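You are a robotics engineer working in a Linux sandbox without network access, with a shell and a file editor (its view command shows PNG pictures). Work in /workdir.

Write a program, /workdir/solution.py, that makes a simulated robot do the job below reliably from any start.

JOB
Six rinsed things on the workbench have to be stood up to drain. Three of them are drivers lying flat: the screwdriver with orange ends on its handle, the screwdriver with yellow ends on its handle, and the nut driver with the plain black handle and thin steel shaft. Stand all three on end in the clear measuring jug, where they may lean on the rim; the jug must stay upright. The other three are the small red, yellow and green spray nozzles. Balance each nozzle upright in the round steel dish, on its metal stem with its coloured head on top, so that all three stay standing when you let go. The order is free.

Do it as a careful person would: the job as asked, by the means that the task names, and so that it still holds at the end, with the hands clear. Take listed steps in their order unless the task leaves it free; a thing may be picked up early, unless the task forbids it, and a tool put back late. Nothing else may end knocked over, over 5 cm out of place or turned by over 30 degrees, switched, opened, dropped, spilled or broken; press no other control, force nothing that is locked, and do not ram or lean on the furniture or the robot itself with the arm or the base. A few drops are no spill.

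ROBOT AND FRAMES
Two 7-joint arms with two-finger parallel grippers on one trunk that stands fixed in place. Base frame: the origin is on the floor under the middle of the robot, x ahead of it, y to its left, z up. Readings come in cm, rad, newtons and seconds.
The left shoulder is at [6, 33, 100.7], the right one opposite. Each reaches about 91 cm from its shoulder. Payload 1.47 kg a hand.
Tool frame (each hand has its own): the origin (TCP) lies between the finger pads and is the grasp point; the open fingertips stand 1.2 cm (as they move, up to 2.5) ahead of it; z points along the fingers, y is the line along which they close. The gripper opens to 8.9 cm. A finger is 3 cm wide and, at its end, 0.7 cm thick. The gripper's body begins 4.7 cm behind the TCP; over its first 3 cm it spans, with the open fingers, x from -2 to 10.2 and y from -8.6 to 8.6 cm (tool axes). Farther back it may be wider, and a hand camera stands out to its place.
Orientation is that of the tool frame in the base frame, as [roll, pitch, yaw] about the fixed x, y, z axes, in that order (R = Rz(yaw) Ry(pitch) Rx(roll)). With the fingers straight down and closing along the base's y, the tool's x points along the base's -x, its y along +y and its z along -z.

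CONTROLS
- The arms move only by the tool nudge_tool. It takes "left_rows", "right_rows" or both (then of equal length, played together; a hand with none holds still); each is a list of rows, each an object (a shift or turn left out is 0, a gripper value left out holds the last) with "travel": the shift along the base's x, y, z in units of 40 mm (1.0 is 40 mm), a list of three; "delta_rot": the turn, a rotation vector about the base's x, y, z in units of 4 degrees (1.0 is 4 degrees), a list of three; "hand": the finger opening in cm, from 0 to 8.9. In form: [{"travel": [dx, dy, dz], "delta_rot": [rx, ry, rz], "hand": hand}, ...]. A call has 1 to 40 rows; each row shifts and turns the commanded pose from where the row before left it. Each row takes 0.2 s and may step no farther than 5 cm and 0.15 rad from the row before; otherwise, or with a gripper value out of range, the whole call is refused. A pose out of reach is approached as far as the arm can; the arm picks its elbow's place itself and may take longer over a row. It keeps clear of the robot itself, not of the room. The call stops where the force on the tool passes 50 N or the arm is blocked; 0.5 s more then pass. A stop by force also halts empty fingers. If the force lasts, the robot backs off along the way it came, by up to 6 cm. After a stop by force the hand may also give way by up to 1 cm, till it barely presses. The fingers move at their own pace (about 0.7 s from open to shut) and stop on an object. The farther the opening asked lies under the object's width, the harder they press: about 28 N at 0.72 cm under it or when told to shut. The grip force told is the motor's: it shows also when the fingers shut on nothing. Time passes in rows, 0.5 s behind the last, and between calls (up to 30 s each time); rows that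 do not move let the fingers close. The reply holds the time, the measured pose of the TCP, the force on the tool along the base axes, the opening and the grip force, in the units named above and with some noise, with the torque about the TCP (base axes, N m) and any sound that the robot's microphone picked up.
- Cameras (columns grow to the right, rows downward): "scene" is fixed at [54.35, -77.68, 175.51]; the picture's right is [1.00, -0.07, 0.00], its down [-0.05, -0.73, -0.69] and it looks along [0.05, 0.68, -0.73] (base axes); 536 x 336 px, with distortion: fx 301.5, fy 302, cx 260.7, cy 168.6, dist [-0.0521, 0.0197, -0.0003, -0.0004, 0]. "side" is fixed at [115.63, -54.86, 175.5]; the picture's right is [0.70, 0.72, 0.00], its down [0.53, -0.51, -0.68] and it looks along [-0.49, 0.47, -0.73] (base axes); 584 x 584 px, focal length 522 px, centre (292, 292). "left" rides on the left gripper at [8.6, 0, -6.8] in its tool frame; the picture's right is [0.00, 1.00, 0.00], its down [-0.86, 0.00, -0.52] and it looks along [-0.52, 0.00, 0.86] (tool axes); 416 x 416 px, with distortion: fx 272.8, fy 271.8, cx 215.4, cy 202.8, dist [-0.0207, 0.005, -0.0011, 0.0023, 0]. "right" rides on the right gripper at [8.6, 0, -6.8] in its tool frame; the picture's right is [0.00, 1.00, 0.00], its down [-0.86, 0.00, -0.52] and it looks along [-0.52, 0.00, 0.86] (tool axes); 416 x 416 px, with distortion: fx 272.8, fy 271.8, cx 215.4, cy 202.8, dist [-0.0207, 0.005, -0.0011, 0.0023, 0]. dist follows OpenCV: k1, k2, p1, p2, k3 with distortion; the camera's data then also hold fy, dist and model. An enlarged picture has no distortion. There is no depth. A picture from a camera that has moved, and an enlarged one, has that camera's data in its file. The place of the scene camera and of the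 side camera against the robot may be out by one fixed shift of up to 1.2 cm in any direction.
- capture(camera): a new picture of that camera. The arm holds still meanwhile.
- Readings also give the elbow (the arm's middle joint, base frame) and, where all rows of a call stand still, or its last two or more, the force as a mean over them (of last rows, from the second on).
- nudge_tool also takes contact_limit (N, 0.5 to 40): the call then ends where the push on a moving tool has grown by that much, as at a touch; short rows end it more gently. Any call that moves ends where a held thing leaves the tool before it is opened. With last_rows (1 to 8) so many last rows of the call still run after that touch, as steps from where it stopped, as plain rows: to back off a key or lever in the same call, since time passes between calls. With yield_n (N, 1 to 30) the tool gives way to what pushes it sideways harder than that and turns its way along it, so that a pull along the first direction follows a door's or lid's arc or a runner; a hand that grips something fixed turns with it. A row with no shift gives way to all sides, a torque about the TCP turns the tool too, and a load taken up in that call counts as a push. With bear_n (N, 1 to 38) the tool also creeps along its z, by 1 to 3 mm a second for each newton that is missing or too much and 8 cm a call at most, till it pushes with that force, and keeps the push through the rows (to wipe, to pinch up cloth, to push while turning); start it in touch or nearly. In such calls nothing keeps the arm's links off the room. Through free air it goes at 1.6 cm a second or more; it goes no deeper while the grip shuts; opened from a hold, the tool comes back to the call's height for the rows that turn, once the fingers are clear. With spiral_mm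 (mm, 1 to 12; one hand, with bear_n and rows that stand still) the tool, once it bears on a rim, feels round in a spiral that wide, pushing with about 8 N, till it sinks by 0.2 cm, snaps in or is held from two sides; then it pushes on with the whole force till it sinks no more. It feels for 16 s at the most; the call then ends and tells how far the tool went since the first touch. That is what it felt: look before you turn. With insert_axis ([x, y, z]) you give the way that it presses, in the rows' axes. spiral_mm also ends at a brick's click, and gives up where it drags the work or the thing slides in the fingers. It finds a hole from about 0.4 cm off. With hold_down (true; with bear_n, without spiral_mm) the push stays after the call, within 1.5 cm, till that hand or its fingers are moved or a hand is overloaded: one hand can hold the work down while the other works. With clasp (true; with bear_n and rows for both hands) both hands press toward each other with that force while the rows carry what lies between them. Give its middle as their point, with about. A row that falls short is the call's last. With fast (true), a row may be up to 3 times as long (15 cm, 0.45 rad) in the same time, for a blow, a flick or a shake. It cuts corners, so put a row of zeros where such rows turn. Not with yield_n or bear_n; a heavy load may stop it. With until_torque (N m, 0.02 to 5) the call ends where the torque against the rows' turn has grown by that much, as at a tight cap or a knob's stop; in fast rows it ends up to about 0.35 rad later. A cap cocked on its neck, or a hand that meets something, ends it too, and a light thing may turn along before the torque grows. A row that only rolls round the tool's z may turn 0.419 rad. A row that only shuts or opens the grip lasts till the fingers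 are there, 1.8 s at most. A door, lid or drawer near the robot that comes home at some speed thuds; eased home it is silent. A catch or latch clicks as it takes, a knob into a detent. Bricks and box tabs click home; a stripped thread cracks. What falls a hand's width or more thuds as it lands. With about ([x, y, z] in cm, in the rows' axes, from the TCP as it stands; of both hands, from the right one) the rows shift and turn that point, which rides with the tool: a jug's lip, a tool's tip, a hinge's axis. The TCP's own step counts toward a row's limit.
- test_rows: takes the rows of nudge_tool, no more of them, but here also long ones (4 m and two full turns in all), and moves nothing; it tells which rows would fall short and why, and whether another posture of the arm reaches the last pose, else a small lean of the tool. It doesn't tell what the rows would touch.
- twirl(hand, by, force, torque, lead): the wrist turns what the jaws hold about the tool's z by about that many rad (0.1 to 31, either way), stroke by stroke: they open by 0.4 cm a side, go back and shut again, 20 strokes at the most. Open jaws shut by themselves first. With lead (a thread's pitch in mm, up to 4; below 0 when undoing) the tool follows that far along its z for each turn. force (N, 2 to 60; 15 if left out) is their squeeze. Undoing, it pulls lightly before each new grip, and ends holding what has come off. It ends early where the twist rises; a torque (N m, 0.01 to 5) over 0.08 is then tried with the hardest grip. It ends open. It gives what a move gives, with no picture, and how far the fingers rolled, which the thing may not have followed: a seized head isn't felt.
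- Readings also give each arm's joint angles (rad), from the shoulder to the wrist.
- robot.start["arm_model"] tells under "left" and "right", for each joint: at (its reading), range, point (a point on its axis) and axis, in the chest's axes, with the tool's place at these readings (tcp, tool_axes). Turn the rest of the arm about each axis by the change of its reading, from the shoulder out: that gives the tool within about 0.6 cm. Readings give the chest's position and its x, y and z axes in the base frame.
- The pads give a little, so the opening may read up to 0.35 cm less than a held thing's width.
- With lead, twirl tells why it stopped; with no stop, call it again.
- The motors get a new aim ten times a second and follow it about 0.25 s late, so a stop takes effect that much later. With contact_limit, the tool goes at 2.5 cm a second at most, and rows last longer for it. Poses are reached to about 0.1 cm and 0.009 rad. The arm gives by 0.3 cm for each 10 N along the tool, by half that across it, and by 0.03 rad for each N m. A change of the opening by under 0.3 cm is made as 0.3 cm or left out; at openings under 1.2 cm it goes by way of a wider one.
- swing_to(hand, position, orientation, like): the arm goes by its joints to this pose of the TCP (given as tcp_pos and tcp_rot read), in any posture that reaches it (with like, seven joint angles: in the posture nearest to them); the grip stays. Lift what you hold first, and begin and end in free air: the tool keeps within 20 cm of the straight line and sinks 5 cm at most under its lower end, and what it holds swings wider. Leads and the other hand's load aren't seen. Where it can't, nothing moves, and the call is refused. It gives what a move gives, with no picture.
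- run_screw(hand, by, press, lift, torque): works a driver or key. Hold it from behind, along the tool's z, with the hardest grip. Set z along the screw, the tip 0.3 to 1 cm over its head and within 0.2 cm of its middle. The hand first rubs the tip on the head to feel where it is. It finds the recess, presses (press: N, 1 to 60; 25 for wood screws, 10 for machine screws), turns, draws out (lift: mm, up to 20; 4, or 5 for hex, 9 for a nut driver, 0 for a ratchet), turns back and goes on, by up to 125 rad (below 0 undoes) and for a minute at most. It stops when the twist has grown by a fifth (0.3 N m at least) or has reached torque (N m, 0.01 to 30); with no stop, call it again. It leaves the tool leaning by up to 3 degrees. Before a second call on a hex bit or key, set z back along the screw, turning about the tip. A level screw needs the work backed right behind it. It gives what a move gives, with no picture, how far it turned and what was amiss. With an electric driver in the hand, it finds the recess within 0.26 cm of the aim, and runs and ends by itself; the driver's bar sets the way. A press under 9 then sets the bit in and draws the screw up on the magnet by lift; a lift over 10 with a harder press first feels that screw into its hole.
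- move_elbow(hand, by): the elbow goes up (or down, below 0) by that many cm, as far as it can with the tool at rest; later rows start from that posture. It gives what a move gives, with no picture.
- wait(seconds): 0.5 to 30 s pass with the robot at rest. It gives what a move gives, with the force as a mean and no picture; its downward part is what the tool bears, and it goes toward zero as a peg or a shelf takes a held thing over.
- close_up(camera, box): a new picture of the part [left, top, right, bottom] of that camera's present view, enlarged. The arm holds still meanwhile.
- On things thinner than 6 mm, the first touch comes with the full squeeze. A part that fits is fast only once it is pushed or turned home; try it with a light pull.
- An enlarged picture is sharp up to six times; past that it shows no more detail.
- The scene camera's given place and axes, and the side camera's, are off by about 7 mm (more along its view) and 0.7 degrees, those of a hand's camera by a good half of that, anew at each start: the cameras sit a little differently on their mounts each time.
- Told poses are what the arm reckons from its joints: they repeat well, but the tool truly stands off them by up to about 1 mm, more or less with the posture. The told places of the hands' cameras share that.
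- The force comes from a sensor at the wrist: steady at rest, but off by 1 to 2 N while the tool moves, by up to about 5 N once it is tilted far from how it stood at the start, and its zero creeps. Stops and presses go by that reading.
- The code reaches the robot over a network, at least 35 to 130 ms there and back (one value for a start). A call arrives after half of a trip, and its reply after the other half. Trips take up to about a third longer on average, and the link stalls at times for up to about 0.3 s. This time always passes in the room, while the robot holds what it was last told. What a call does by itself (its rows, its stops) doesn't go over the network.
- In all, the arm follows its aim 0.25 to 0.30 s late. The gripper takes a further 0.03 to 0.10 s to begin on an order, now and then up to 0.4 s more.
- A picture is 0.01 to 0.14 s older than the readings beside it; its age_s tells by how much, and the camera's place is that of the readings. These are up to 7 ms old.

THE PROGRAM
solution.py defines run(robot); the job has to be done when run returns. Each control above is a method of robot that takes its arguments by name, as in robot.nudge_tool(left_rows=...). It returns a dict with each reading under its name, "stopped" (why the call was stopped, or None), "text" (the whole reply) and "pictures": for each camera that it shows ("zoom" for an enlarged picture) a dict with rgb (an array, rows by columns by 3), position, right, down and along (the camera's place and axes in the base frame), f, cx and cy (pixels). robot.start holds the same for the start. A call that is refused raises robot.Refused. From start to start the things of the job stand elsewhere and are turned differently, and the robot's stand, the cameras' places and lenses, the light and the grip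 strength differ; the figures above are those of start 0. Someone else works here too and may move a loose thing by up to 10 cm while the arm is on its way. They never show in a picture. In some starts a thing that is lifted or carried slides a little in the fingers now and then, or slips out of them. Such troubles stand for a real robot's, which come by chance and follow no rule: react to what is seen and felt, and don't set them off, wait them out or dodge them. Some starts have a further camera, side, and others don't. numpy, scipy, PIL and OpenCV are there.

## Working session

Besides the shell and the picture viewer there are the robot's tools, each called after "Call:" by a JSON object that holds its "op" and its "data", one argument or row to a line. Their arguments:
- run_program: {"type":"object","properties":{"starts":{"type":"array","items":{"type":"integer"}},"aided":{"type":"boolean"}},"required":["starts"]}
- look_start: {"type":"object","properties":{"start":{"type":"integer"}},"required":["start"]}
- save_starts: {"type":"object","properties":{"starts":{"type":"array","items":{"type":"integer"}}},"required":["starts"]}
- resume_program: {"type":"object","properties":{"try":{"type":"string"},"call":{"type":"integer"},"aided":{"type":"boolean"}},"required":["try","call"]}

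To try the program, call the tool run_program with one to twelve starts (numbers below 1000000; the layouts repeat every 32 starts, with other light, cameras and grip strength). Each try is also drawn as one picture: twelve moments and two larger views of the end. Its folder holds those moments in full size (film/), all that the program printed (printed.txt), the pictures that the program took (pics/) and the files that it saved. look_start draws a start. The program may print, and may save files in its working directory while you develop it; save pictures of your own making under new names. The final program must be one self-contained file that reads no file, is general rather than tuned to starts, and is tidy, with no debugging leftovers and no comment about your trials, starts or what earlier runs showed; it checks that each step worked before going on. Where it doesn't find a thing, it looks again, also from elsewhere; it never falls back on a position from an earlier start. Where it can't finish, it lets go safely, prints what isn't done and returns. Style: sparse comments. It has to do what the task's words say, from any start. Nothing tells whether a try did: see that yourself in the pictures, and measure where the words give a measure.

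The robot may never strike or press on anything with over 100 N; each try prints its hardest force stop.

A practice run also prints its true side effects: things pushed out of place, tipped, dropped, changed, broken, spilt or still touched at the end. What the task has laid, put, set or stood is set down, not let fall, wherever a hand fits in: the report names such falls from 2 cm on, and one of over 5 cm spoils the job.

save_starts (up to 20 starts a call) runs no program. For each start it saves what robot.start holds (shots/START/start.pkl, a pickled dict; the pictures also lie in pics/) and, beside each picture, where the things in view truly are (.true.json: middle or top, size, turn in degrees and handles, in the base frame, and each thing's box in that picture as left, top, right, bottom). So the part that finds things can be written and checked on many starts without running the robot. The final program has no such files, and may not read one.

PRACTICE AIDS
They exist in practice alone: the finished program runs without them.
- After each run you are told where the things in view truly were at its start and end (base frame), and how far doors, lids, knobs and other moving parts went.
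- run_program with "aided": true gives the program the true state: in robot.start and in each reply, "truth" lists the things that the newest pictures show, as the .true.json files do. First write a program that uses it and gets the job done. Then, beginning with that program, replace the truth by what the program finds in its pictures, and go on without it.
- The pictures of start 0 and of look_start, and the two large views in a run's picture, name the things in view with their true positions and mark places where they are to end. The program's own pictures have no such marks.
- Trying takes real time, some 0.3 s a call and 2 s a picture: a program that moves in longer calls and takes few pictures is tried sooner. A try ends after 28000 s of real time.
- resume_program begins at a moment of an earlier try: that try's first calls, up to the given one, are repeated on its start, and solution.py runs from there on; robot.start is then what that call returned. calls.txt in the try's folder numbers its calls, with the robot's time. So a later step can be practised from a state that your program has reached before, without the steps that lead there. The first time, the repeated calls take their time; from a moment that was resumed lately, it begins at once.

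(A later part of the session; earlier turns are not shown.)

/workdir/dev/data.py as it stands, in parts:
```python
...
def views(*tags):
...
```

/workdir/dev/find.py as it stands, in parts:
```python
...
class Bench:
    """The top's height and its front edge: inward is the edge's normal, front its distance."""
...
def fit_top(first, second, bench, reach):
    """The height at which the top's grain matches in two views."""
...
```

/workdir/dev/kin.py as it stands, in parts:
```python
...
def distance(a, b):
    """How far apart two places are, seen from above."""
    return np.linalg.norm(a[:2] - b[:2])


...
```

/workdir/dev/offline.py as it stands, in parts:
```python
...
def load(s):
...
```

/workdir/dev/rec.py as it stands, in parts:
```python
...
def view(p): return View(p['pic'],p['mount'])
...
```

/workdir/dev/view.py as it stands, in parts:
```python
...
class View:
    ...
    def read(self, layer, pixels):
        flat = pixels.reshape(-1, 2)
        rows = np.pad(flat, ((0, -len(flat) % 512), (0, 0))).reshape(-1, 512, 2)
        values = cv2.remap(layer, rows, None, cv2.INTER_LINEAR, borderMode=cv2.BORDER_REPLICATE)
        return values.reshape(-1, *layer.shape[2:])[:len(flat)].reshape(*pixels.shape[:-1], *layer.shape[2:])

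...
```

```bash
cd /workdir; cat > /tmp/t_top.py <<'E'
import sys; sys.path.insert(0,'/workdir/dev')
from rec import *
import time
for d in sorted(glob.glob('/workdir/runs/0[12][0-9]_start*')):
    if int(d.split('/')[-1][:3])<18: continue
    try: P=pickle.load(open(d+'/views.pkl','rb'))
    except Exception: continue
    L=open(d+'/log.txt').read()
    m=re.search(r'#(\d+) top (\S+)',L); b=re.search(r'#(\d+) bench (\S+) (\S+) (\S+)',L)
    if not b: continue
    n0=int(m[1]); top=float(m[2])
    V=[view(p) for p in P if n0<p['n']<=int(b[1])]
    bench=Bench(top,float(b[4]),float(b[3]))
    t=time.time()
    r=fit_top(V[0],V[1],bench,2)
    print(d[-12:],'far',top,'head',b[2],'near',None if r is None else np.round(r,2),'n',len(V),'eye z',V[0].eye[2].round(1),'tilt',np.degrees(np.arccos(-V[0].axes[2,2])).round(),np.degrees(np.arccos(-V[1].axes[2,2])).round(),'mount',np.round(V[0].mount,2),round(time.time()-t,1))
E
python /tmp/t_top.py
```

```text
018_start100 far 85.9 head 86.03 near [85.86  0.64] n 2 eye z 115.0 tilt 11.0 11.0 mount [ 0.24 -0.06 -0.56  0.64] 0.6
018_start101 far 85.96 head 86.1 near [85.9   0.48] n 2 eye z 113.9 tilt 11.0 11.0 mount [-0.22  0.05  0.58 -0.11] 0.5
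018_start103 far 86.19 head 86.19 near [86.    0.34] n 2 eye z 114.4 tilt 12.0 11.0 mount [ 0.15 -0.18  0.3  -0.11] 0.4
018_start104 far 86.06 head 86.03 near None n 2 eye z 114.5 tilt 11.0 11.0 mount [-0.35  0.17  0.22 -0.27] 0.1
018_start105 far 86.85 head 86.09 near [85.56  0.42] n 6 eye z 115.9 tilt 11.0 11.0 mount [-0.    0.47 -0.39  0.22] 0.5
/018_start35 far 86.69 head 86.0 near None n 2 eye z 115.0 tilt 3.0 11.0 mount [ 0.12 -0.05  0.23  0.06] 0.1
/018_start96 far 85.9 head 86.09 near [86.    0.56] n 2 eye z 114.7 tilt 11.0 11.0 mount [ 0.16  0.29 -0.23 -0.25] 0.5
/018_start97 far 86.5 head 86.15 near [85.5   0.28] n 2 eye z 114.5 tilt 11.0 11.0 mount [-0.41  0.19  0.64 -0.13] 0.5
019_start106 far 86.0 head 86.08 near [85.91  0.43] n 2 eye z 115.0 tilt 11.0 11.0 mount [-0.01 -0.21 -0.45 -0.01] 0.6
019_start107 far 86.81 head 86.05 near [85.91  0.3 ] n 2 eye z 115.2 tilt 11.0 11.0 mount [ 0.03  0.14  0.18 -0.06] 0.6
019_start108 far 86.9 head 86.11 near [85.75  0.43] n 4 eye z 115.6 tilt 11.0 11.0 mount [ 0.52 -0.01 -0.19 -0.19] 0.5
019_start109 far 86.0 head 86.05 near [85.71  0.52] n 2 eye z 114.5 tilt 11.0 11.0 mount [ 0.2  -0.25 -0.07 -0.11] 0.6
019_start110 far 86.0 head 86.07 near [85.65  0.48] n 2 eye z 113.7 tilt 11.0 11.0 mount [-0.31  0.14  0.89 -0.03] 0.5
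019_start111 far 85.96 head 86.16 near None n 2 eye z 113.8 tilt 11.0 11.0 mount [ 0.38 -0.28  0.67 -0.05] 0.1
019_start112 far 85.9 head 86.06 near [85.84  0.58] n 2 eye z 114.0 tilt 11.0 11.0 mount [-0.05 -0.17  0.44 -0.02] 0.5
019_start113 far 85.96 head 85.98 near [85.86  0.45] n 2 eye z 114.8 tilt 11.0 11.0 mount [-0.05 -0.33 -0.34  0.16] 0.5
019_start114 far 86.79 head 86.07 near [85.94  0.33] n 4 eye z 115.1 tilt 11.0 11.0 mount [-0.46  0.39  0.3   0.33] 0.5
019_start115 far 85.96 head 85.93 near None n 2 eye z 114.5 tilt 11.0 11.0 mount [ 0.11 -0.06  0.08 -0.06] 0.1
019_start116 far 85.96 head 86.01 near [85.92  0.6 ] n 2 eye z 114.1 tilt 11.0 11.0 mount [-0.14  0.19  0.31  0.16] 0.5
019_start117 far 86.0 head 86.08 near [85.6   0.31] n 2 eye z 113.9 tilt 11.0 11.0 mount [-0.38  0.2   0.64 -0.02] 0.6
021_start105 far 86.85 head 86.09 near [85.75  0.38] n 4 eye z 115.9 tilt 11.0 11.0 mount [-0.01  0.47 -0.39  0.22] 0.5
021_start109 far 86.06 head 86.03 near [85.75  0.52] n 2 eye z 114.6 tilt 11.0 11.0 mount [ 0.2  -0.25 -0.07 -0.11] 0.5
021_start117 far 85.96 head 86.02 near [85.67  0.31] n 2 eye z 113.8 tilt 11.0 11.0 mount [-0.37  0.2   0.64 -0.03] 0.5
021_start118 far 85.94 head 85.96 near [85.54  0.5 ] n 2 eye z 113.8 tilt 11.0 12.0 mount [ 0.29  0.11  0.66 -0.27] 0.5
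021_start119 far 85.85 head 85.97 near [85.81  0.5 ] n 2 eye z 114.1 tilt 11.0 11.0 mount [ 0.23  0.36  0.37 -0.62] 0.6
021_start120 far 85.96 head 86.11 near [86.02  0.49] n 2 eye z 114.1 tilt 11.0 11.0 mount [-0.05  0.08  0.32  0.6 ] 0.6
021_start121 far 85.9 head 86.02 near [85.8   0.34] n 2 eye z 114.7 tilt 11.0 11.0 mount [ 0.02 -0.03 -0.22 -0.16] 0.6
021_start122 far 85.81 head 86.03 near None n 2 eye z 114.6 tilt 12.0 11.0 mount [ 0.26  0.03 -0.25 -0.11] 0.1
022_start102 far 85.85 head 85.95 near [85.6   0.48] n 2 eye z 113.9 tilt 11.0 11.0 mount [-0.38 -0.26  0.42  0.02] 0.7
022_start123 far 85.9 head 86.05 near [85.9   0.39] n 2 eye z 114.5 tilt 11.0 11.0 mount [ 0.1   0.12 -0.05  0.24] 0.8
022_start124 far 85.79 head 86.07 near [85.79  0.42] n 2 eye z 114.5 tilt 11.0 11.0 mount [-0.07 -0.22 -0.17  0.14] 0.6
022_start125 far 85.85 head 85.78 near [85.1   0.47] n 2 eye z 115.1 tilt 11.0 11.0 mount [-0.15 -0.33 -0.84 -0.05] 0.6
022_start126 far 85.77 head 86.02 near [85.83  0.44] n 2 eye z 114.1 tilt 11.0 11.0 mount [-0.14  0.48  0.32  0.4 ] 0.5
022_start127 far 86.04 head 86.14 near [86.    0.55] n 2 eye z 114.6 tilt 11.0 11.0 mount [-0.24  0.21  0.08  0.36] 0.9
022_start128 far 86.04 head 86.08 near [85.96  0.57] n 2 eye z 114.8 tilt 11.0 11.0 mount [-0.41  0.2  -0.2  -0.07] 0.6
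022_start132 far 85.81 head 85.91 near [85.81  0.57] n 2 eye z 115.1 tilt 11.0 11.0 mount [ 0.03  0.37 -0.86 -0.05] 0.5
022_start133 far 86.65 head 86.06 near [85.8   0.46] n 2 eye z 115.4 tilt 11.0 11.0 mount [ 0.2   0.39 -0.14  0.17] 0.6
/022_start98 far 86.31 head 86.46 near [86.31  0.59] n 2 eye z 114.9 tilt 11.0 12.0 mount [0. 0. 0. 0.] 0.8
/022_start99 far 86.6 head 86.1 near None n 2 eye z 114.9 tilt 3.0 11.0 mount [-0.07  0.37  0.28  0.29] 0.1
023_start129 far 86.0 head 86.04 near [85.46  0.33] n 2 eye z 113.9 tilt 11.0 11.0 mount [-0.12  0.3   0.69  0.02] 0.7
023_start134 far 86.0 head 86.01 near [85.5   0.46] n 2 eye z 114.2 tilt 11.0 11.0 mount [ 0.09 -0.13  0.27  0.16] 0.7
023_start135 far 86.79 head 86.09 near [85.89  0.34] n 2 eye z 115.0 tilt 11.0 11.0 mount [ 0.55  0.14  0.34 -0.09] 0.7
023_start136 far 85.81 head 85.94 near None n 2 eye z 113.8 tilt 11.0 11.0 mount [-0.02 -0.46  0.35 -0.11] 0.1
023_start137 far 86.81 head 86.1 near [85.5   0.43] n 4 eye z 116.1 tilt 11.0 11.0 mount [-0.03  0.33 -0.75  0.16] 0.7
023_start138 far 85.96 head 86.07 near [86.02  0.41] n 2 eye z 114.5 tilt 11.0 11.0 mount [ 0.02 -0.17 -0.01  0.31] 0.7
023_start139 far 86.94 head 86.94 near None n 6 eye z 115.4 tilt 11.0 11.0 mount [ 0.04 -0.39 -0.01  0.15] 0.1
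023_start140 far 86.75 head 86.01 near [85.56  0.44] n 2 eye z 115.0 tilt 11.0 11.0 mount [-0.1  -0.    0.3  -0.24] 0.6
023_start141 far 86.0 head 86.04 near [85.65  0.53] n 2 eye z 114.6 tilt 11.0 11.0 mount [ 0.18 -0.02 -0.16 -0.01] 0.6
023_start142 far 86.1 head 86.14 near [85.95  0.53] n 2 eye z 114.4 tilt 11.0 11.0 mount [-0.36  0.27  0.28 -0.01] 0.6
023_start143 far 85.79 head 86.07 near [85.89  0.32] n 2 eye z 114.5 tilt 11.0 11.0 mount [-0.32 -0.05 -0.07  0.38] 0.6
023_start144 far 86.04 head 86.02 near [85.73  0.56] n 2 eye z 114.3 tilt 11.0 11.0 mount [-0.18 -0.26  0.22  0.  ] 0.6
```

```bash
cd /workdir; cat > /tmp/t_top2.py <<'E'
import sys; sys.path.insert(0,'/workdir/dev')
from rec import *
for d in ['023_start139','023_start135','023_start137','023_start140','019_start108','023_start138']:
    d='/workdir/runs/'+d
    P=pickle.load(open(d+'/views.pkl','rb'))
    L=open(d+'/log.txt').read()
    m=re.search(r'#(\d+) top (\S+)',L); b=re.search(r'#(\d+) bench (\S+) (\S+) (\S+)',L)
    n0=int(m[1]); top=float(m[2])
    Q=[p for p in P if p['n']<=n0][-5:]
    V=[view(p) for p in Q]
    bench=Bench(86,float(b[4]),float(b[3]))
    print(d[-12:], b[3])
    for (i,a),(j,c) in itertools.combinations(enumerate(V),2):
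        if Q[i]['hand']==Q[j]['hand'] and 12<distance(a.eye,c.eye)<36:
            r=fit_top(a,c,bench,4)
            print('   ',i,j,a.eye,c.eye,a.axes[2],c.axes[2],None if r is None else np.round(r,2))
E
python /tmp/t_top2.py; python - <<'E'
import json,glob
for f in sorted(glob.glob('/workdir/shots/*/pics/*scene*.true.json'))[:0]: print(f)
import os
fs=glob.glob('/workdir/shots/*/**/*.true.json',recursive=True)
print(len(fs))
z={}
for f in fs:
    d=json.load(open(f)); d=d if isinstance(d,list) else d.get('things',d)
    for t in d:
        if 'nozzle' in t['name']: z.setdefault((t['centre'][2],t.get('tilt')),set()).add(f.split('/')[3])
print({k:len(v) for k,v in z.items()})
E
```

```text
023_start139 62.94
    0 1 [ 70.09   2.22 131.93] [ 73.48  25.37 131.8 ] [-0.09  0.05 -0.99] [-0.19 -0.   -0.98] [86.46  0.29]
    1 2 [ 73.48  25.37 131.8 ] [ 73.48  50.16 131.76] [-0.19 -0.   -0.98] [-0.19 -0.05 -0.98] [86.85  0.37]
    3 4 [ 74.14 -24.82 131.87] [ 74.07 -49.84 132.04] [-0.2  -0.   -0.98] [-0.18  0.05 -0.98] [85.81  0.28]
023_start135 57.85
    0 1 [ 65.55   1.99 131.91] [ 69.13  24.66 131.75] [-0.11 -0.01 -0.99] [-0.2   0.01 -0.98] [86.48  0.33]
    1 2 [ 69.13  24.66 131.75] [ 69.1   50.02 131.82] [-0.2   0.01 -0.98] [-0.2  -0.   -0.98] [86.79  0.44]
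    3 4 [ 68.67 -25.69 131.92] [ 68.87 -50.55 131.58] [-0.2   0.   -0.98] [-0.2   0.   -0.98] [86.04  0.41]
023_start137 53.0
    0 1 [ 63.98   0.36 132.02] [ 64.04  25.34 132.05] [-0.19 -0.   -0.98] [-0.19 -0.   -0.98] [86.79  0.26]
    1 2 [ 64.04  25.34 132.05] [ 63.95  50.37 132.02] [-0.19 -0.   -0.98] [-0.2   0.   -0.98] [86.85  0.44]
    3 4 [ 64.05 -24.69 132.8 ] [ 64.13 -49.8  132.82] [-0.19 -0.   -0.98] [-0.19 -0.   -0.98] [86.    0.38]
023_start140 57.6
    0 1 [ 65.11   1.78 131.97] [ 68.61  24.62 131.81] [-0.12 -0.   -0.99] [-0.19  0.   -0.98] [86.06  0.39]
    1 2 [ 68.61  24.62 131.81] [ 68.76  49.82 131.84] [-0.19  0.   -0.98] [-0.2  -0.   -0.98] [86.79  0.42]
    3 4 [ 68.47 -24.93 131.87] [ 68.54 -49.75 131.61] [-0.19  0.   -0.98] [-0.2   0.   -0.98] [86.   0.4]
019_start108 57.85
    0 3 [ 65.46  -2.73 132.38] [ 68.9  -25.83 132.18] [-0.12 -0.   -0.99] [-0.2  -0.   -0.98] [85.94  0.27]
    1 2 [ 68.52  24.71 131.55] [ 68.71  49.7  131.4 ] [-0.19  0.   -0.98] [-0.19 -0.   -0.98] [86.85  0.41]
    3 4 [ 68.9  -25.83 132.18] [ 68.91 -50.76 132.15] [-0.2  -0.   -0.98] [-0.19  0.01 -0.98] [85.96  0.4 ]
023_start138 58.06
    0 1 [ 65.62   1.85 131.87] [ 69.12  24.9  131.94] [-0.11 -0.   -0.99] [-0.19 -0.   -0.98] [86.29  0.28]
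    1 2 [ 69.12  24.9  131.94] [ 69.18  49.92 131.87] [-0.19 -0.   -0.98] [-0.2   0.01 -0.98] [86.79  0.41]
    3 4 [ 69.2  -25.1  132.11] [ 69.36 -50.1  132.01] [-0.19 -0.   -0.98] [-0.2  -0.   -0.98] [86.    0.48]
128
{(87.5, 0): 32}
```

```bash
cd /workdir; cat > /tmp/t_top2.py <<'E'
import sys; sys.path.insert(0,'/workdir/dev')
from rec import *
for d in sorted(glob.glob('/workdir/runs/0[12][0-9]_start*')):
    if int(d.split('/')[-1][:3])<19: continue
    try: P=pickle.load(open(d+'/views.pkl','rb'))
    except Exception: continue
    L=open(d+'/log.txt').read()
    m=re.search(r'#(\d+) top (\S+)',L); b=re.search(r'#(\d+) bench (\S+) (\S+) (\S+)',L)
    n0=int(m[1]); top=float(m[2])
    Q=[p for p in P if p['n']<=n0][-5:]
    V=[view(p) for p in Q]
    bench=Bench(86,float(b[4]),float(b[3]))
    out=[]
    for (i,a),(j,c) in itertools.combinations(enumerate(V),2):
        if Q[i]['hand']==Q[j]['hand'] and 12<distance(a.eye,c.eye)<36:
            r=fit_top(a,c,bench,4)
            if r: out.append('%.2f/%.2f'%r)
    print(d[-3:], *out, end=' | ')
E
python /tmp/t_top2.py | fold -w 190
```

```text
106 86.44/0.26 86.75/0.41 85.94/0.51 | 107 86.00/0.27 86.81/0.33 85.96/0.27 | 108 85.94/0.27 86.85/0.41 85.96/0.40 | 109 86.29/0.25 86.85/0.40 86.00/0.43 | 110 86.65/0.25 86.75/0.42 85.87/0.
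52 | 111 86.46/0.26 86.94/0.39 86.04/0.50 | 112 86.65/0.26 86.85/0.40 85.85/0.55 | 113 86.21/0.33 86.71/0.39 85.96/0.54 | 114 86.65/0.33 86.79/0.39 86.15/0.35 | 115 85.94/0.30 86.81/0.42 85.
90/0.49 | 116 86.10/0.36 86.94/0.40 85.96/0.57 | 117 86.46/0.36 86.81/0.44 86.10/0.50 | 105 86.69/0.26 86.81/0.43 86.06/0.35 | 109 86.19/0.25 86.90/0.40 86.15/0.44 | 117 86.50/0.37 86.85/0.4
4 85.96/0.50 | 118 86.44/0.29 86.79/0.37 85.94/0.53 | 119 86.60/0.27 86.94/0.45 85.81/0.53 | 120 86.15/0.26 86.90/0.36 85.96/0.47 | 121 86.00/0.35 86.75/0.39 85.85/0.48 | 122 86.06/0.44 86.8
1/0.38 85.79/0.53 | 102 86.60/0.24 86.96/0.41 85.90/0.47 | 123 86.35/0.33 86.81/0.39 85.75/0.45 | 124 86.31/0.24 86.91/0.38 85.81/0.54 | 125 85.96/0.34 86.94/0.43 85.81/0.51 | 126 86.31/0.31
 87.04/0.38 85.96/0.51 | 127 86.44/0.29 86.79/0.42 86.00/0.50 | 128 86.19/0.35 86.79/0.38 86.00/0.44 | 132 85.81/0.33 86.96/0.42 85.81/0.47 | 133 86.44/0.27 86.71/0.42 85.96/0.41 | t98 86.85
/0.25 86.25/0.42 87.19/0.39 86.40/0.54 | t99 86.54/0.33 86.56/0.39 86.10/0.35 | 129 86.31/0.36 86.40/0.45 85.94/0.49 | 134 86.94/0.26 86.96/0.40 86.00/0.49 | 135 86.48/0.33 86.79/0.44 86.04/
0.41 | 136 85.94/0.33 87.00/0.46 85.96/0.52 | 137 86.79/0.26 86.85/0.44 86.00/0.38 | 138 86.29/0.28 86.79/0.41 86.00/0.48 | 139 86.46/0.29 86.85/0.37 85.81/0.28 | 140 86.06/0.39 86.79/0.42 8
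6.00/0.40 | 141 86.25/0.25 86.69/0.39 85.96/0.47 | 142 86.71/0.26 86.85/0.45 86.04/0.54 | 143 85.90/0.38 86.79/0.40 85.90/0.50 | 144 86.40/0.27 86.94/0.39 86.09/0.51 | 
```

```bash
cd /workdir; cat runs/023_start143/printed.txt; grep -E 'TROUBLE|== (take|turn|carry)|TRUE|shift|touch|held |stands|#[0-9]+ jug ' runs/023_start143/log.txt | cut -c1-170 | sed -n '9,100p'
```

```text
orange screwdriver: the orange screwdriver was not where it had been
nut driver: the grip missed
yellow screwdriver: it did not reach the bottom of the jug
yellow screwdriver: it does not fit in as it is held
yellow screwdriver: it does not fit in as it is held
yellow screwdriver: it does not fit in as it is held
All six things stand.
 100.8 #37 stands orange screwdriver [64.43 11.32 96.37] 0.19548623 False
 100.8 #37 stands yellow screwdriver [64.39 11.11 96.86] 0.19997782 False
 100.8 #37 stands nut driver [64.27 14.13 97.6 ] 0.4 False
 120.0 #43 == take orange screwdriver [57.45 28.53 89.48] [ 0.18  0.14 -0.98] q [ 0.17  0.04 -0.02  2.02 -0.2   0.94 -2.91]
 122.1 #46 shift [-1.62  0.18 -0.  ] 1.13 0.5866887
 122.1 #46 TROUBLE orange screwdriver the orange screwdriver was not where it had been
 137.7 #52 stands orange screwdriver [64.53 10.97 96.5 ] 0.18430005 False
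 137.7 #52 stands yellow screwdriver [64.75 10.82 96.71] 0.18784508 False
 137.7 #52 stands nut driver [64.68 15.28 98.21] 0.42 False
 157.8 #58 == take orange screwdriver [57.43 28.58 89.48] [ 0.18  0.13 -0.98] q [ 0.16  0.04 -0.02  2.02 -0.2   0.93 -2.92]
 159.9 #61 shift [-1.6   0.18 -0.  ] 1.52 0.58113676
 169.3 #67 jug [ 67.05  12.64 223.76] 0.5232397 0.58507574
 169.3 #67 == carry orange screwdriver 0.86 [ 0.72 -0.6  -0.35] [ 0.21  0.18  0.07  1.61  1.16  0.42 -1.22]
 188.4 #77 held [-7.23  0.    3.53] [-0.97  0.    0.23] was [-0.98  0.    0.17] 0.8040087
 188.4 #77 jug [ 67.03  12.66 224.2 ] 0.5304533 0.59875876
 201.4 #80    TRUE measuring jug [66.5 11.5 93.3] -123.0 0
 207.3 #82    TRUE measuring jug [66.6 11.6 93.3] -124.0 0
 208.4 #83 touch True [0.1  0.19 0.14]
 209.4 #84    TRUE cross screwdriver [70.4 11.9 96.5] 177.0 77
 209.4 #84    TRUE measuring jug [66.6 11.6 93.2] -124.0 0
 212.1 #86    TRUE cross screwdriver [70.3 11.8 96.5] 175.0 77
 226.1 #93 stands orange screwdriver [71.02 11.53 96.89] 0.8921817 True
 226.1 #93 stands yellow screwdriver [71.18 11.5  97.39] 0.32537666 False
 226.1 #93 stands nut driver [65.67 13.51 96.84] 0.38 False
 242.2 #99 == take nut driver [68.78 51.67 88.95] [-0.05 -0.03 -1.  ] q [-0.29  0.78  0.    0.9   0.01  1.52  0.24]
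 244.3 #102 shift [ 0.01 -0.03 -0.  ] 3.34 1.03
 247.2 #103    TRUE nut driver [71.3 49.1 87.1] -156.0 138
 250.9 #104    TRUE nut driver [71.4 48.7 86.9] -157.0 157
 255.4 #108 TROUBLE nut driver the grip missed
 269.1 #115 stands orange screwdriver [71.   11.53 96.89] 0.89195675 True
 269.1 #115 stands yellow screwdriver [71.17 11.53 97.39] 0.32652155 False
 269.1 #115 stands nut driver [65.78 13.65 96.79] 0.39 False
 327.5 #140 == turn nut driver
 327.5 #140 == take nut driver [73.49 49.23 89.24] [ 0.32  0.13 -0.94] q [-0.21  0.53 -0.02  1.43 -0.06  0.85  0.19]
 336.4 #144 shift [-0.13  0.32 -0.  ] 0.27 1.18
 343.7 #147    TRUE nut driver [71.5 48.6 86.9] -159.0 159
 362.6 #153 touch True [-0.05 -0.05  0.11]
 363.6 #154    TRUE nut driver [66.2 46.4 86.9] -21.0 157
 389.6 #163 == take nut driver [60.34 48.03 89.2 ] [ 0.28 -0.1  -0.96] q [-0.36  0.15  0.03  1.92  0.24  0.85  2.34]
 391.7 #166 shift [-0.63  0.54 -0.  ] 0.99 0.82
 398.9 #169    TRUE nut driver [66.2 46.1 86.9] -19.0 157
 401.0 #172 jug [ 66.97  12.76 237.31] 0.42571127 0.4240983
 401.0 #172 == carry nut driver 1.05 [ 0.51 -0.85 -0.11] [-0.19  0.01  0.04  1.71  1.52  1.17 -1.62]
 422.7 #182 held [-5.49  0.    3.59] [-0.94 -0.    0.34] was [-0.96 -0.    0.29] 0.65341336
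 422.7 #182 jug [ 67.05  12.73 237.13] 0.42353305 0.42921224
 449.9 #188 touch True [ 0.02 -0.07 -0.5 ]
 450.9 #189    TRUE nut driver [66.8 16.2 97.7] -76.0 73
 466.5 #198 stands orange screwdriver [71.04 11.59 96.88] 0.89528406 True
 466.5 #198 stands yellow screwdriver [71.22 11.61 97.39] 0.3325967 False
 466.5 #198 stands nut driver [67.1  16.29 98.07] 0.88 True
 484.5 #204 == take yellow screwdriver [57.94 34.74 89.1 ] [ 0.17 -0.   -0.98] q [ 1.24  0.16 -1.32  2.02  0.22  0.91  2.94]
 486.8 #207 shift [-0.56  0.23 -0.  ] 0.77 0.6253452
 494.3 #210    TRUE flat screwdriver [65.  34.9 87.5] 1.0 2
 496.4 #213 jug [ 67.18  12.63 236.67] 0.55454063 0.55812836
 496.4 #213 == carry yellow screwdriver 1.18 [ 0.95 -0.29 -0.07] [ 0.55 -0.1   0.13  2.02  0.99 -0.46 -1.06]
 520.9 #223 held [-6.39  0.    2.84] [-0.97 -0.    0.23] was [-0.99 -0.    0.17] 0.7740623
 520.9 #223 jug [ 67.11  12.62 237.59] 0.56859905 0.5712565
 542.8 #226    TRUE cross screwdriver [70.6 11.1 96.7] 165.0 73
 542.8 #226    TRUE measuring jug [66.7 10.8 93.6] -121.0 5
 542.8 #226    TRUE nut driver [64.  10.5 98.1] 7.0 93
 546.7 #227    TRUE cross screwdriver [67.6 13.8 95. ] -86.0 117
 546.7 #227    TRUE measuring jug [66.4 11.4 93.2] -120.0 0
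 546.7 #227    TRUE nut driver [65.4  9.4 97.5] 60.0 104
 555.4 #228    TRUE measuring jug [66.4 11.4 93.3] -120.0 0
 555.4 #228    TRUE nut driver [65.5  9.3 97.5] 64.0 106
 558.8 #229 == carry yellow screwdriver 1.19 [ 0.93  0.38 -0.05] [ 0.83  0.01 -0.05  1.75 -1.6   1.17  1.69]
 586.9 #234    TRUE cross screwdriver [66.  11.3 95.9] -32.0 75
 586.9 #234    TRUE measuring jug [66.4 10.5 93.6] -119.0 7
 586.9 #234    TRUE nut driver [65.1  8.3 97.6] 66.0 111
 590.5 #235    TRUE cross screwdriver [67.3 13.5 95.4] -40.0 62
 590.5 #235    TRUE measuring jug [66.3 11.4 93.2] -119.0 0
 590.5 #235    TRUE nut driver [64.3 10.2 97.4] 38.0 104
 603.5 #245 held [-6.78  0.    2.53] [-0.98  0.    0.21] was [-0.97 -0.    0.23] 0.75064623
 603.5 #245 jug [66.75 12.68 59.35] 0.34317136 0.3787529
 625.6 #248    TRUE cross screwdriver [67.2 13.4 95.5] -40.0 62
 625.6 #248    TRUE measuring jug [66.3 11.4 93.3] -120.0 0
 625.6 #248    TRUE nut driver [64.2 10.2 97.5] 36.0 104
 628.7 #249    TRUE cross screwdriver [67.3 13.4 95.4] -41.0 62
 628.7 #249    TRUE nut driver [64.3 10.3 97.4] 32.0 104
 628.7 #249 == carry yellow screwdriver 3.19 [ 0.95 -0.29 -0.11] [ 0.58 -0.08  0.13  1.92  1.23 -0.44 -1.32]
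 638.7 #258 held [-6.81  0.    2.1 ] [-0.98  0.    0.18] was [-0.98  0.    0.21] 0.7173219
 638.7 #258 jug [66.75 12.64 59.54] 0.3345273 0.3802684
 667.3 #263    TRUE nut driver [64.4 10.3 97.4] 32.0 104
 672.1 #264 TROUBLE yellow screwdriver it did not reach the bottom of the jug
 696.9 #270 touch True [-0.03 -0.02 -0.45]
 697.9 #271    TRUE flat screwdriver [64.6 34.9 87.5] -1.0 0
 716.1 #279 stands orange screwdriver [65.33 15.86 97.05] 0.8010374 False
 716.1 #279 stands yellow screwdriver [64.08 15.08 97.59] 0.32048985 False
 716.1 #279 stands nut driver [64.4  10.14 97.92] 0.93 False
 721.6 #282 == turn yellow screwdriver
 721.6 #282 == take yellow screwdriver [60.36 34.74 88.87] [ 0.  0. -1.] q [-0.03  0.25 -0.    1.73  0.    1.17 -0.07]
 743.0 #286 shift [ 0.21  0.06 -0.  ] 0.33 1.0614289
```

```bash
cd /workdir; grep -E 'TRUE' runs/023_start143/log.txt | head -9; grep -E 'TROUBLE|== (take|turn|carry)|TRUE|shift|touch|held |stands|#[0-9]+ jug ' runs/023_start143/log.txt | cut -c1-170 | sed -n '101,200p' | grep -v nozzle
```

```text
   5.7 #1    TRUE cross screwdriver [65.  29.  87.5] 0.0 0
   5.7 #1    TRUE measuring jug [66.5 11.5 93.2] -123.0 0
   5.7 #1    TRUE flat screwdriver [65.  35.  87.5] 0.0 0
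   5.7 #1    TRUE nut driver [63.2 48.7 87.5] -151.0 0
   5.7 #1    TRUE spray nozzle [ 74.  -12.7  87.5] -55.0 0
   5.7 #1    TRUE steel parts dish [58.6 -9.3 88.1] -172.0 0
   5.7 #1    TRUE spray nozzle [ 54.8 -37.8  87.5] 158.0 0
   5.7 #1    TRUE spray nozzle [ 61.6 -48.8  87.5] 54.0 0
 201.4 #80    TRUE measuring jug [66.5 11.5 93.3] -123.0 0
 750.8 #289    TRUE flat screwdriver [64.6 34.8 87.5] 0.0 2
 764.9 #295 touch True [-0.    0.   -0.05]
 804.0 #306 == take yellow screwdriver [57.85 34.61 89.2 ] [ 0.29  0.   -0.96] q [ 1.53  0.45 -1.7   2.13  0.65  0.86  2.66]
 806.1 #309 shift [-0.64  0.17 -0.  ] 1.05 0.5651411
 813.6 #312    TRUE flat screwdriver [65.1 34.9 87.5] 2.0 1
 815.7 #315 jug [66.64 12.74 30.65] 0.38392615 0.47623873
 815.7 #315 == carry yellow screwdriver 9.34 [ 0.14 -0.98 -0.15] [-0.3   0.8   0.4   0.64  1.13  1.51 -1.15]
 852.5 #328 held [-6.04  0.    4.12] [-0.94 -0.    0.34] was [-0.95 -0.    0.3 ] 0.6149293
 852.5 #328 jug [ 66.65  12.71 240.46] 0.37799639 0.3801626
 852.5 #328 TROUBLE yellow screwdriver it does not fit in as it is held
 883.2 #334 touch True [0.03 0.02 0.16]
 884.2 #335    TRUE flat screwdriver [65.1 35.  87.5] 0.0 0
 902.3 #343 stands orange screwdriver [64.25 15.03 97.05] 0.8507752 True
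 902.3 #343 stands yellow screwdriver [63.91 15.19 97.59] 0.3069589 False
 902.3 #343 stands nut driver [64.33 10.09 97.94] 0.91 True
 908.2 #346 == turn yellow screwdriver
 908.2 #346 == take yellow screwdriver [60.8  34.69 88.87] [ 0.  0. -1.] q [-0.03  0.26 -0.    1.71  0.    1.17 -0.04]
 923.5 #350 shift [ 0.19  0.05 -0.  ] 0.47 1.0732391
 931.4 #353    TRUE flat screwdriver [65.1 34.9 87.6] 1.0 3
 945.2 #359 touch True [-0.02  0.05 -0.02]
 977.9 #369 == take yellow screwdriver [57.79 34.71 89.2 ] [ 0.29  0.   -0.96] q [ 1.53  0.46 -1.7   2.13  0.66  0.86  2.65]
 980.0 #372 shift [-0.61  0.12 -0.  ] 0.92 0.57625103
 989.4 #378 jug [ 66.65  12.68 276.65] 0.44202703 0.46844548
 989.4 #378 == carry yellow screwdriver 9.81 [ 0.14 -0.98 -0.15] [-0.29  0.79  0.36  0.64  1.16  1.53 -1.15]
1023.4 #392 held [-6.08  0.    3.99] [-0.94  0.    0.33] was [-0.96  0.    0.29] 0.61302865
1023.4 #392 jug [ 66.7   12.66 277.37] 0.40327674 0.40286735
1023.4 #392 TROUBLE yellow screwdriver it does not fit in as it is held
1062.3 #402 touch True [0.01 0.   0.04]
1100.4 #421 shift [-0.02  0.    0.  ]
1127.1 #432 touch True [0.03 0.04 0.  ]
1155.2 #455 shift [ 0.04 -0.01  0.  ]
1182.5 #466 touch True [ 0.06  0.01 -0.02]
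1209.5 #489 shift [ 0.04 -0.01  0.  ]
1237.1 #500 touch True [-0.02 -0.   -0.04]
1250.6 #508 stands orange screwdriver [64.31 15.09 97.05] 0.84975386 True
1250.6 #508 stands yellow screwdriver [64.1  15.17 97.6 ] 0.31730807 False
1250.6 #508 stands nut driver [64.28 10.1  98.03] 0.85 True
1255.5 #511 == turn yellow screwdriver
1255.5 #511 == take yellow screwdriver [60.81 34.7  88.87] [ 0.  0. -1.] q [-0.03  0.26 -0.    1.71  0.    1.17 -0.03]
1273.7 #515 shift [ 0.22  0.06 -0.  ] 0.41 1.0482657
1295.2 #524 touch True [ 0.05  0.04 -0.09]
1330.9 #534    TRUE flat screwdriver [65.  35.1 87.5] 5.0 0
1336.2 #536 == take yellow screwdriver [57.82 34.63 89.2 ] [ 0.29  0.   -0.96] q [ 1.53  0.45 -1.7   2.13  0.65  0.86  2.66]
1338.3 #539 shift [-0.65  0.29 -0.  ] 4.98 0.55175203
1347.8 #545 jug [ 66.61  12.68 242.22] 0.43196067 0.42202738
1347.8 #545 == carry yellow screwdriver 9.45 [ 0.14 -0.98 -0.15] [-0.3   0.8   0.38  0.64  1.14  1.52 -1.15]
1378.1 #549    TRUE cross screwdriver [69.   8.7 95.4] -61.0 64
1378.1 #549    TRUE measuring jug [67.4  7.2 93.2] -142.0 0
1378.1 #549    TRUE nut driver [66.3  7.  96.8] 12.0 114
1385.0 #550    TRUE cross screwdriver [70.   5.6 95.4] -83.0 65
1385.0 #550    TRUE measuring jug [67.8  4.8 93.2] -164.0 0
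1385.0 #550    TRUE nut driver [67.2  5.6 96.6] -14.0 116
1393.2 #559 held [-5.94  0.    1.98] [-1.    0.   -0.02] was [-0.96  0.    0.29] 0.70765114
1393.2 #559 jug [ 68.89   5.23 180.  ] 0.43830606 0.12790726
1393.2 #559 TROUBLE yellow screwdriver it does not fit in as it is held
1431.2 #569 touch True [-0.02 -0.02  0.38]
1432.2 #570    TRUE flat screwdriver [65.2 35.  87.5] 0.0 0
1455.8 #581 stands orange screwdriver [69.    8.93 97.06] 0.8501369 False
1455.8 #581 stands yellow screwdriver [68.99  9.09 97.59] 0.3211419 False
1455.8 #581 stands nut driver [67.99  5.38 96.36] 0.85 False
1479.3 #587 == take yellow screwdriver [58.23 34.78 89.1 ] [ 0.17 -0.   -0.98] q [ 1.19  0.17 -1.28  2.01  0.22  0.92  2.94]
1481.4 #590 shift [-0.64  0.17 -0.  ] 0.66 0.5961733
1488.8 #593    TRUE flat screwdriver [65.2 34.9 87.5] 1.0 1
1491.0 #596 jug [ 68.88   5.04 196.91] 0.5669703 0.56675565
1491.0 #596 == carry yellow screwdriver 4.36 [ 0.92  0.31 -0.24] [ 0.78  0.64 -0.14  0.82 -1.14  1.05  1.1 ]
1513.0 #606 held [-6.64  0.    3.15] [-0.97 -0.    0.24] was [-0.98 -0.    0.18] 0.75822896
1513.0 #606 jug [ 68.87   5.07 197.09] 0.57093537 0.5739911
1534.6 #611    TRUE measuring jug [67.8  4.7 93.2] -164.0 0
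1534.6 #611    TRUE nut driver [67.2  5.5 96.6] -13.0 116
1535.6 #612    TRUE cross screwdriver [70.   5.5 95.4] -83.0 65
1535.6 #612    TRUE measuring jug [67.8  4.7 93.3] -164.0 0
1535.6 #612    TRUE nut driver [67.2  5.5 96.7] -13.0 116
1535.6 #612 touch True [ 0.04 -0.02  0.17]
1536.7 #613    TRUE flat screwdriver [70.7  2.2 97. ] 130.0 85
1552.1 #622 stands orange screwdriver [68.99  8.95 97.06] 0.85988206 True
1552.1 #622 stands yellow screwdriver [71.5   1.93 97.38] 0.8705853 True
1552.1 #622 stands nut driver [66.04  5.65 97.76] 0.76 True
```

```bash
cd /workdir; sed -n '/#223 held/,/#236 /p' runs/023_start143/log.txt | cut -c1-220; ls runs/023_start143 runs/023_start143/film
```

```text
 520.9 #223 held [-6.39  0.    2.84] [-0.97 -0.    0.23] was [-0.99 -0.    0.17] 0.7740623
 520.9 #223 jug [ 67.11  12.62 237.59] 0.56859905 0.5712565
 520.9 #223 route 3 6.5
 526.3 #224   l nudge [ 64.97   7.52 134.89] w 3.24 g 28.0 F [-0.3  0.1 -0.6] T [-3.  1.  0.]  
 526.3 #224    HELD flat screwdriver [-6.81  0.06  2.76] tilt 95
 526.3 #224    off 0.05 [ 2.    0.25 -1.58  1.72  1.15 -0.11 -1.05]
 534.1 #225   l nudge [ 65.05  19.53 140.32] w 3.24 g 27.8 F [-0.3 -0.1 -0.6] T [-5.  4.  0.]  
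 534.1 #225    HELD flat screwdriver [-6.81 -0.02  2.75] tilt 97
 534.1 #225    off 2.21 [ 0.68 -0.07 -0.22  1.56 -1.45  0.85  1.36]
 534.1 #225    SHORT True [ 1.58  1.04 -2.05  1.63  0.76  0.43  0.13] [ 0.68 -0.07 -0.22  1.56 -1.45  0.85  1.36]
 542.8 #226   l nudge [ 66.    13.71 111.92] w 3.24 g 27.9 F [-1.3  0.8 -0.4] T [ 6.  5. -4.]  
 542.8 #226    TRUE cross screwdriver [70.6 11.1 96.7] 165.0 73
 542.8 #226    TRUE measuring jug [66.7 10.8 93.6] -121.0 5
 542.8 #226    HELD flat screwdriver [-6.75  0.01  2.73] tilt 71
 542.8 #226    TRUE nut driver [64.  10.5 98.1] 7.0 93
 546.7 #227   l nudge [ 60.49   6.7  128.49] w 3.24 g 28.0 F [-0.4 -0.5 -0.8] T [-4.  1.  5.]  
 546.7 #227    TRUE cross screwdriver [67.6 13.8 95. ] -86.0 117
 546.7 #227    TRUE measuring jug [66.4 11.4 93.2] -120.0 0
 546.7 #227    HELD flat screwdriver [-6.77  0.04  2.78] tilt 97
 546.7 #227    TRUE nut driver [65.4  9.4 97.5] 60.0 104
 546.7 #227    off 2.31 [ 0.83  0.01 -0.05  1.75 -1.6   1.17  1.69]
 546.7 #227    SHORT True [ 1.79  1.4  -2.03  1.81  0.71  0.51  0.45] [ 0.83  0.01 -0.05  1.75 -1.6   1.17  1.69]
 555.4 #228   l nudge [ 62.04   7.99 114.98] w 3.24 g 27.2 F [-0.3  0.5 -1.2] T [ 5. -3.  1.] stopped in row 40 (left hand): the force on the tool changed by as much as was asked; the commanded pose now lies on the row's
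 555.4 #228    TRUE measuring jug [66.4 11.4 93.3] -120.0 0
 555.4 #228    HELD flat screwdriver [-6.77  0.03  2.74] tilt 97
 555.4 #228    TRUE nut driver [65.5  9.3 97.5] 64.0 106
 558.8 #229   l nudge [ 60.49   6.55 128.55] w 3.24 g 28.4 F [-0.7 -0.1 -0.5] T [-6.  5. -3.]  
 558.8 #229    HELD flat screwdriver [-6.82  0.04  2.79] tilt 97
 558.8 #229 == carry yellow screwdriver 1.19 [ 0.93  0.38 -0.05] [ 0.83  0.01 -0.05  1.75 -1.6   1.17  1.69]
 558.8 #229 HIGH PATH
 561.7 #230   l nudge [ 60.49   6.52 128.51] w 3.24 g 27.8 F [-0.5 -0.2 -0.6] T [-5.  4. -1.]  
 561.7 #230    HELD flat screwdriver [-6.78  0.01  2.8 ] tilt 97
 561.7 #230 route 3 5.2
 566.1 #231   l nudge [ 60.43   6.46 141.48] w 3.24 g 28.2 F [-0.4 -0.4 -0.6] T [-4.  2.  3.]  
 566.1 #231    HELD flat screwdriver [-6.77  0.02  2.7 ] tilt 97
 566.1 #231    off 0.07 [ 1.66  1.13 -2.11  1.43  0.54  0.69  0.44]
 574.8 #232   l nudge [ 71.21  23.05 126.83] w 3.15 g 27.6 F [-0.2 -0.3 -1.6] T [ 2. -9.  2.]  
 574.8 #232    HELD flat screwdriver [-6.73 -0.05  2.33] tilt 77
 578.2 #233   l nudge [ 65.06  19.64 140.41] w 3.15 g 28.0 F [-0.8 -0.2 -0.6] T [-5.  3. -2.]  
 578.2 #233    HELD flat screwdriver [-6.72 -0.08  2.33] tilt 95
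 578.2 #233    off 2.16 [ 0.68 -0.07 -0.22  1.56 -1.45  0.85  1.36]
 578.2 #233    SHORT True [ 1.58  1.03 -2.04  1.63  0.71  0.43  0.17] [ 0.68 -0.07 -0.22  1.56 -1.45  0.85  1.36]
 586.9 #234   l nudge [ 65.81  13.02 113.17] w 3.15 g 28.2 F [-0.9  0.4 -0.5] T [7. 3. 0.]  
 586.9 #234    TRUE cross screwdriver [66.  11.3 95.9] -32.0 75
 586.9 #234    TRUE measuring jug [66.4 10.5 93.6] -119.0 7
 586.9 #234    HELD flat screwdriver [-6.72 -0.06  2.34] tilt 70
 586.9 #234    TRUE nut driver [65.1  8.3 97.6] 66.0 111
 590.5 #235   l nudge [ 60.41   6.72 128.45] w 3.15 g 27.6 F [-0.3 -0.2 -0.9] T [-3. -3.  0.]  
 590.5 #235    TRUE cross screwdriver [67.3 13.5 95.4] -40.0 62
 590.5 #235    TRUE measuring jug [66.3 11.4 93.2] -119.0 0
 590.5 #235    HELD flat screwdriver [-6.76 -0.08  2.38] tilt 95
 590.5 #235    TRUE nut driver [64.3 10.2 97.4] 38.0 104
 590.5 #235    off 2.29 [ 0.83  0.01 -0.05  1.75 -1.6   1.17  1.69]
 590.5 #235    SHORT True [ 1.8   1.39 -2.02  1.82  0.69  0.5   0.46] [ 0.83  0.01 -0.05  1.75 -1.6   1.17  1.69]
 595.0 #236   l swing [ 60.38   6.68 128.43] w 3.15 g 28.2 F [-0.4  0.  -0.8] T [-2.  0. -1.]  
runs/023_start143:
calls.txt
film
film.png
log.txt
pics
printed.txt
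solution.py
views.pkl

runs/023_start143/film:
00_0s.png
01_39s.png
02_135s.png
03_172s.png
04_251s.png
05_361s.png
06_514s.png
07_721s.png
08_998s.png
09_1171s.png
10_1378s.png
11_1573s.png
```

```bash
cd /workdir; sed -n '/#545 == carry/,/#559 held/p' runs/023_start143/log.txt | cut -c1-200 | grep -v HELD; cat dev/kin.py; grep -c SHORT runs/02[0-3]*/log.txt | grep -v ':0'; grep -c 'HIGH PATH' runs/02[0-3]*/log.txt | grep -v ':0'
```

```text
1347.8 #545 == carry yellow screwdriver 9.45 [ 0.14 -0.98 -0.15] [-0.3   0.8   0.38  0.64  1.14  1.52 -1.15]
1347.8 #545 HIGH PATH
1352.9 #546   l nudge [57.86 34.6  97.32] w 3.4 g 28.1 F [ 0.1  0.  -0.9] T [ 0.  8. -2.]  
1352.9 #546 route 2 13.2
1364.7 #547   l nudge [ 51.54  36.6  110.68] w 3.4 g 27.7 F [-0.2 -0.2 -1.2] T [ 5. -4.  1.]  
1369.3 #548   l nudge [ 44.02  37.09 125.99] w 3.36 g 28.2 F [-0.1 -0.1 -0.9] T [ 1. -3.  0.]  
1369.3 #548    off 2.72 [-0.15 -0.79 -0.01  2.2   0.13  0.96 -0.19]
1369.3 #548    SHORT True [ 2.03  0.94 -2.73  2.13  0.86  1.3  -0.73] [-0.15 -0.79 -0.01  2.2   0.13  0.96 -0.19]
1378.1 #549   l nudge [69.8  16.65 91.58] w 3.2 g 27.7 F [-0.1  1.4  1.8] T [ 29.  35. -14.]  
1378.1 #549    TRUE cross screwdriver [69.   8.7 95.4] -61.0 64
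1378.1 #549    TRUE measuring jug [67.4  7.2 93.2] -142.0 0
1378.1 #549    TRUE nut driver [66.3  7.  96.8] 12.0 114
1385.0 #550   l nudge [ 73.2   19.44 128.57] w 3.2 g 27.8 F [-0.6  0.3 -1.2] T [-4. -3.  2.]  
1385.0 #550    TRUE cross screwdriver [70.   5.6 95.4] -83.0 65
1385.0 #550    TRUE measuring jug [67.8  4.8 93.2] -164.0 0
1385.0 #550    TRUE nut driver [67.2  5.6 96.6] -14.0 116
1385.0 #550    off 0.7 [-0.3   0.8   0.38  0.64  1.14  1.52 -1.15]
1386.6 #551   l nudge [ 70.72  23.74 128.5 ] w 3.2 g 28.0 F [-0.5  0.2 -0.9] T [-1. -2.  1.]  
1387.5 #552   l nudge [ 70.6   23.69 128.59] w 3.2 g 28.0 F [-0.6  0.1 -0.9] T [ 0. -2.  3.]  
1388.5 #553   l wait [ 70.61  23.69 128.59] w 3.2 g 28.3 F [-0.6  0.1 -0.9] T [-1. -2.  3.]  
1391.1 #556   l nudge [ 73.28  19.59 128.63] w 3.2 g 27.8 F [-0.5 -0.2 -0.9] T [-1. -2.  2.]  
1392.2 #557   l wait [ 73.28  19.6  128.6 ] w 3.2 g 28.0 F [-0.6 -0.1 -1.2] T [-4. -3.  3.]  
1393.2 #559 held [-5.94  0.    1.98] [-1.    0.   -0.02] was [-0.96  0.    0.29] 0.70765114
import collections
import contextlib
import itertools

import cv2
import numpy as np
from scipy.ndimage import maximum_filter1d
from scipy.spatial.distance import cdist
from scipy.spatial.transform import Rotation, Slerp

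UP = np.array([0.0, 0.0, 1.0])


def unit(v):
    return v / np.linalg.norm(v, axis=-1, keepdims=True)


def turn(axis, degrees):
    return cv2.Rodrigues(np.asarray(axis, float) * np.radians(degrees))[0]


def rotvec(R):
    return Rotation.from_matrix(R).as_rotvec()


def heading(degrees):
    angle = np.radians(degrees)
    return np.stack([np.cos(angle), np.sin(angle), np.zeros_like(angle)], -1)


def sloping(yaw, slope):
    slope = np.radians(slope)[..., None]
    return np.cos(slope) * heading(yaw) - np.sin(slope) * UP


def bearing(v):
    return np.degrees(np.arctan2(v[1], v[0]))


def apart(a, b):
    return np.abs((a - b + 180) % 360 - 180)


def level(v):
    return v * [1, 1, 0]


def distance(a, b):
    """How far apart two places are, seen from above."""
    return np.linalg.norm(a[:2] - b[:2])


def align(a, b):
    """The shortest turn that takes direction a to direction b."""
    axis = np.cross(a, b)
    size = np.linalg.norm(axis)
    return turn(axis / size, np.degrees(np.arctan2(size, a @ b))) if size > 1e-6 else np.eye(3)


def tilted(azimuth, tilt):
    """Fingers down, tilted toward azimuth, with the camera on that side."""
    return turn(UP, azimuth) @ turn([0, -1, 0], tilt) @ np.diag([1.0, -1.0, -1.0])


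def strain(q):
    """How awkward a posture is: the wrist twisted far or straight, the elbow swung out."""
    twist = np.interp(abs(q[6]), [2.6, 3.0], [0, 1]) + np.interp(abs(q[4]), [1.7, 2.6], [0, 1.5])
    return twist + np.interp(q[5], [0.0, 0.35], [1, 0]) + abs(q[2])


class Kin:
    def __init__(self, start, name):
        model = start['arm_model'][name]
        chest, axes = np.array(start['chest position']), np.array(start['chest axes'])
        self.at = np.array(model['at'])
        self.low, self.high = np.array(model['range']).T
        self.points = chest + np.array(model['point']) @ axes
        self.axes = unit(np.array(model['axis']) @ axes)
        self.tcp = chest + np.array(model['tcp']) @ axes
        self.tool = Rotation.from_matrix((np.array(model['tool_axes']) @ axes).T).as_matrix()
        self.shoulder = self.points[0]

    def forward(self, q):
        R, t = np.eye(3), np.zeros(3)
        points, axes = np.empty((7, 3)), np.empty((7, 3))
        for i in range(7):
            points[i], axes[i] = R @ self.points[i] + t, R @ self.axes[i]
            step = cv2.Rodrigues(axes[i] * (q[i] - self.at[i]))[0]
            R, t = step @ R, step @ (t - points[i]) + points[i]
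        return R @ self.tcp + t, R @ self.tool, points, axes

    def solve(self, p, R, near=None):
        """Elbow-up joint angles for a tool pose, or None when it is out of comfortable reach."""
        wrist = p - 24.7 * R[:, 2] - self.shoulder
        if np.linalg.norm(wrist) > 72:
            return None
        rest = np.array([np.radians(bearing(wrist)) * np.sign(self.axes[0, 2]), 0.2, 0, 1.5, 0, 0.8, 0])
        weight = 0.01 * np.array([1.5, 0.1, 1.5, 0.1, 1.0, 0.1, 0.1])
        if near is not None:
            return self.descend(p, R, near, near, weight)
        roll = rotvec(self.forward(rest)[1].T @ R)[2] * np.sign(self.axes[6] @ self.tool[:, 2])
        rolls = [roll] if abs(roll) < 2.2 else [-2.6, 2.6]
        found = [self.descend(p, R, np.r_[rest[:6], r], rest, weight) for r in rolls]
        return min((q for q in found if q is not None), default=None,
                   key=lambda q: np.linalg.norm(weight * (q - rest)))

    def descend(self, p, R, q, rest, weight):
        low, high = self.low + 0.2, self.high - 0.2
        low[3], high[3], low[6], high[6] = 0.65, 2.6, low[6] - 0.08, high[6] + 0.08
        for _ in range(60):
            at, now, points, axes = self.forward(q)
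            miss = np.r_[(p - at) / 20, rotvec(R @ now.T)]
            over = np.clip(q, low, high) - q
            J = np.vstack([np.cross(axes, at - points).T / 20, axes.T])
            step = np.linalg.solve(J.T @ J + np.diag(weight ** 2 + (over != 0) * 0.1 + 2e-4),
                                   J.T @ miss + weight ** 2 * (rest - q) + 0.1 * over)
            q = q + step * min(1.0, 0.4 / (np.abs(step).max() + 1e-9))
            if np.abs(step).max() < 2e-3:
                break
        inside = np.all(np.abs(np.clip(q, low, high) - q) < 0.05)
        return q if inside and np.linalg.norm(miss) < 0.01 else None
runs/021_start119/log.txt:1
runs/022_start102/log.txt:2
runs/022_start125/log.txt:1
runs/022_start127/log.txt:2
runs/022_start128/log.txt:2
runs/022_start133/log.txt:2
runs/022_start98/log.txt:1
runs/023_start129/log.txt:1
runs/023_start136/log.txt:5
runs/023_start142/log.txt:2
runs/023_start143/log.txt:8
runs/022_start132/log.txt:1
runs/023_start129/log.txt:1
runs/023_start142/log.txt:1
runs/023_start143/log.txt:6
```

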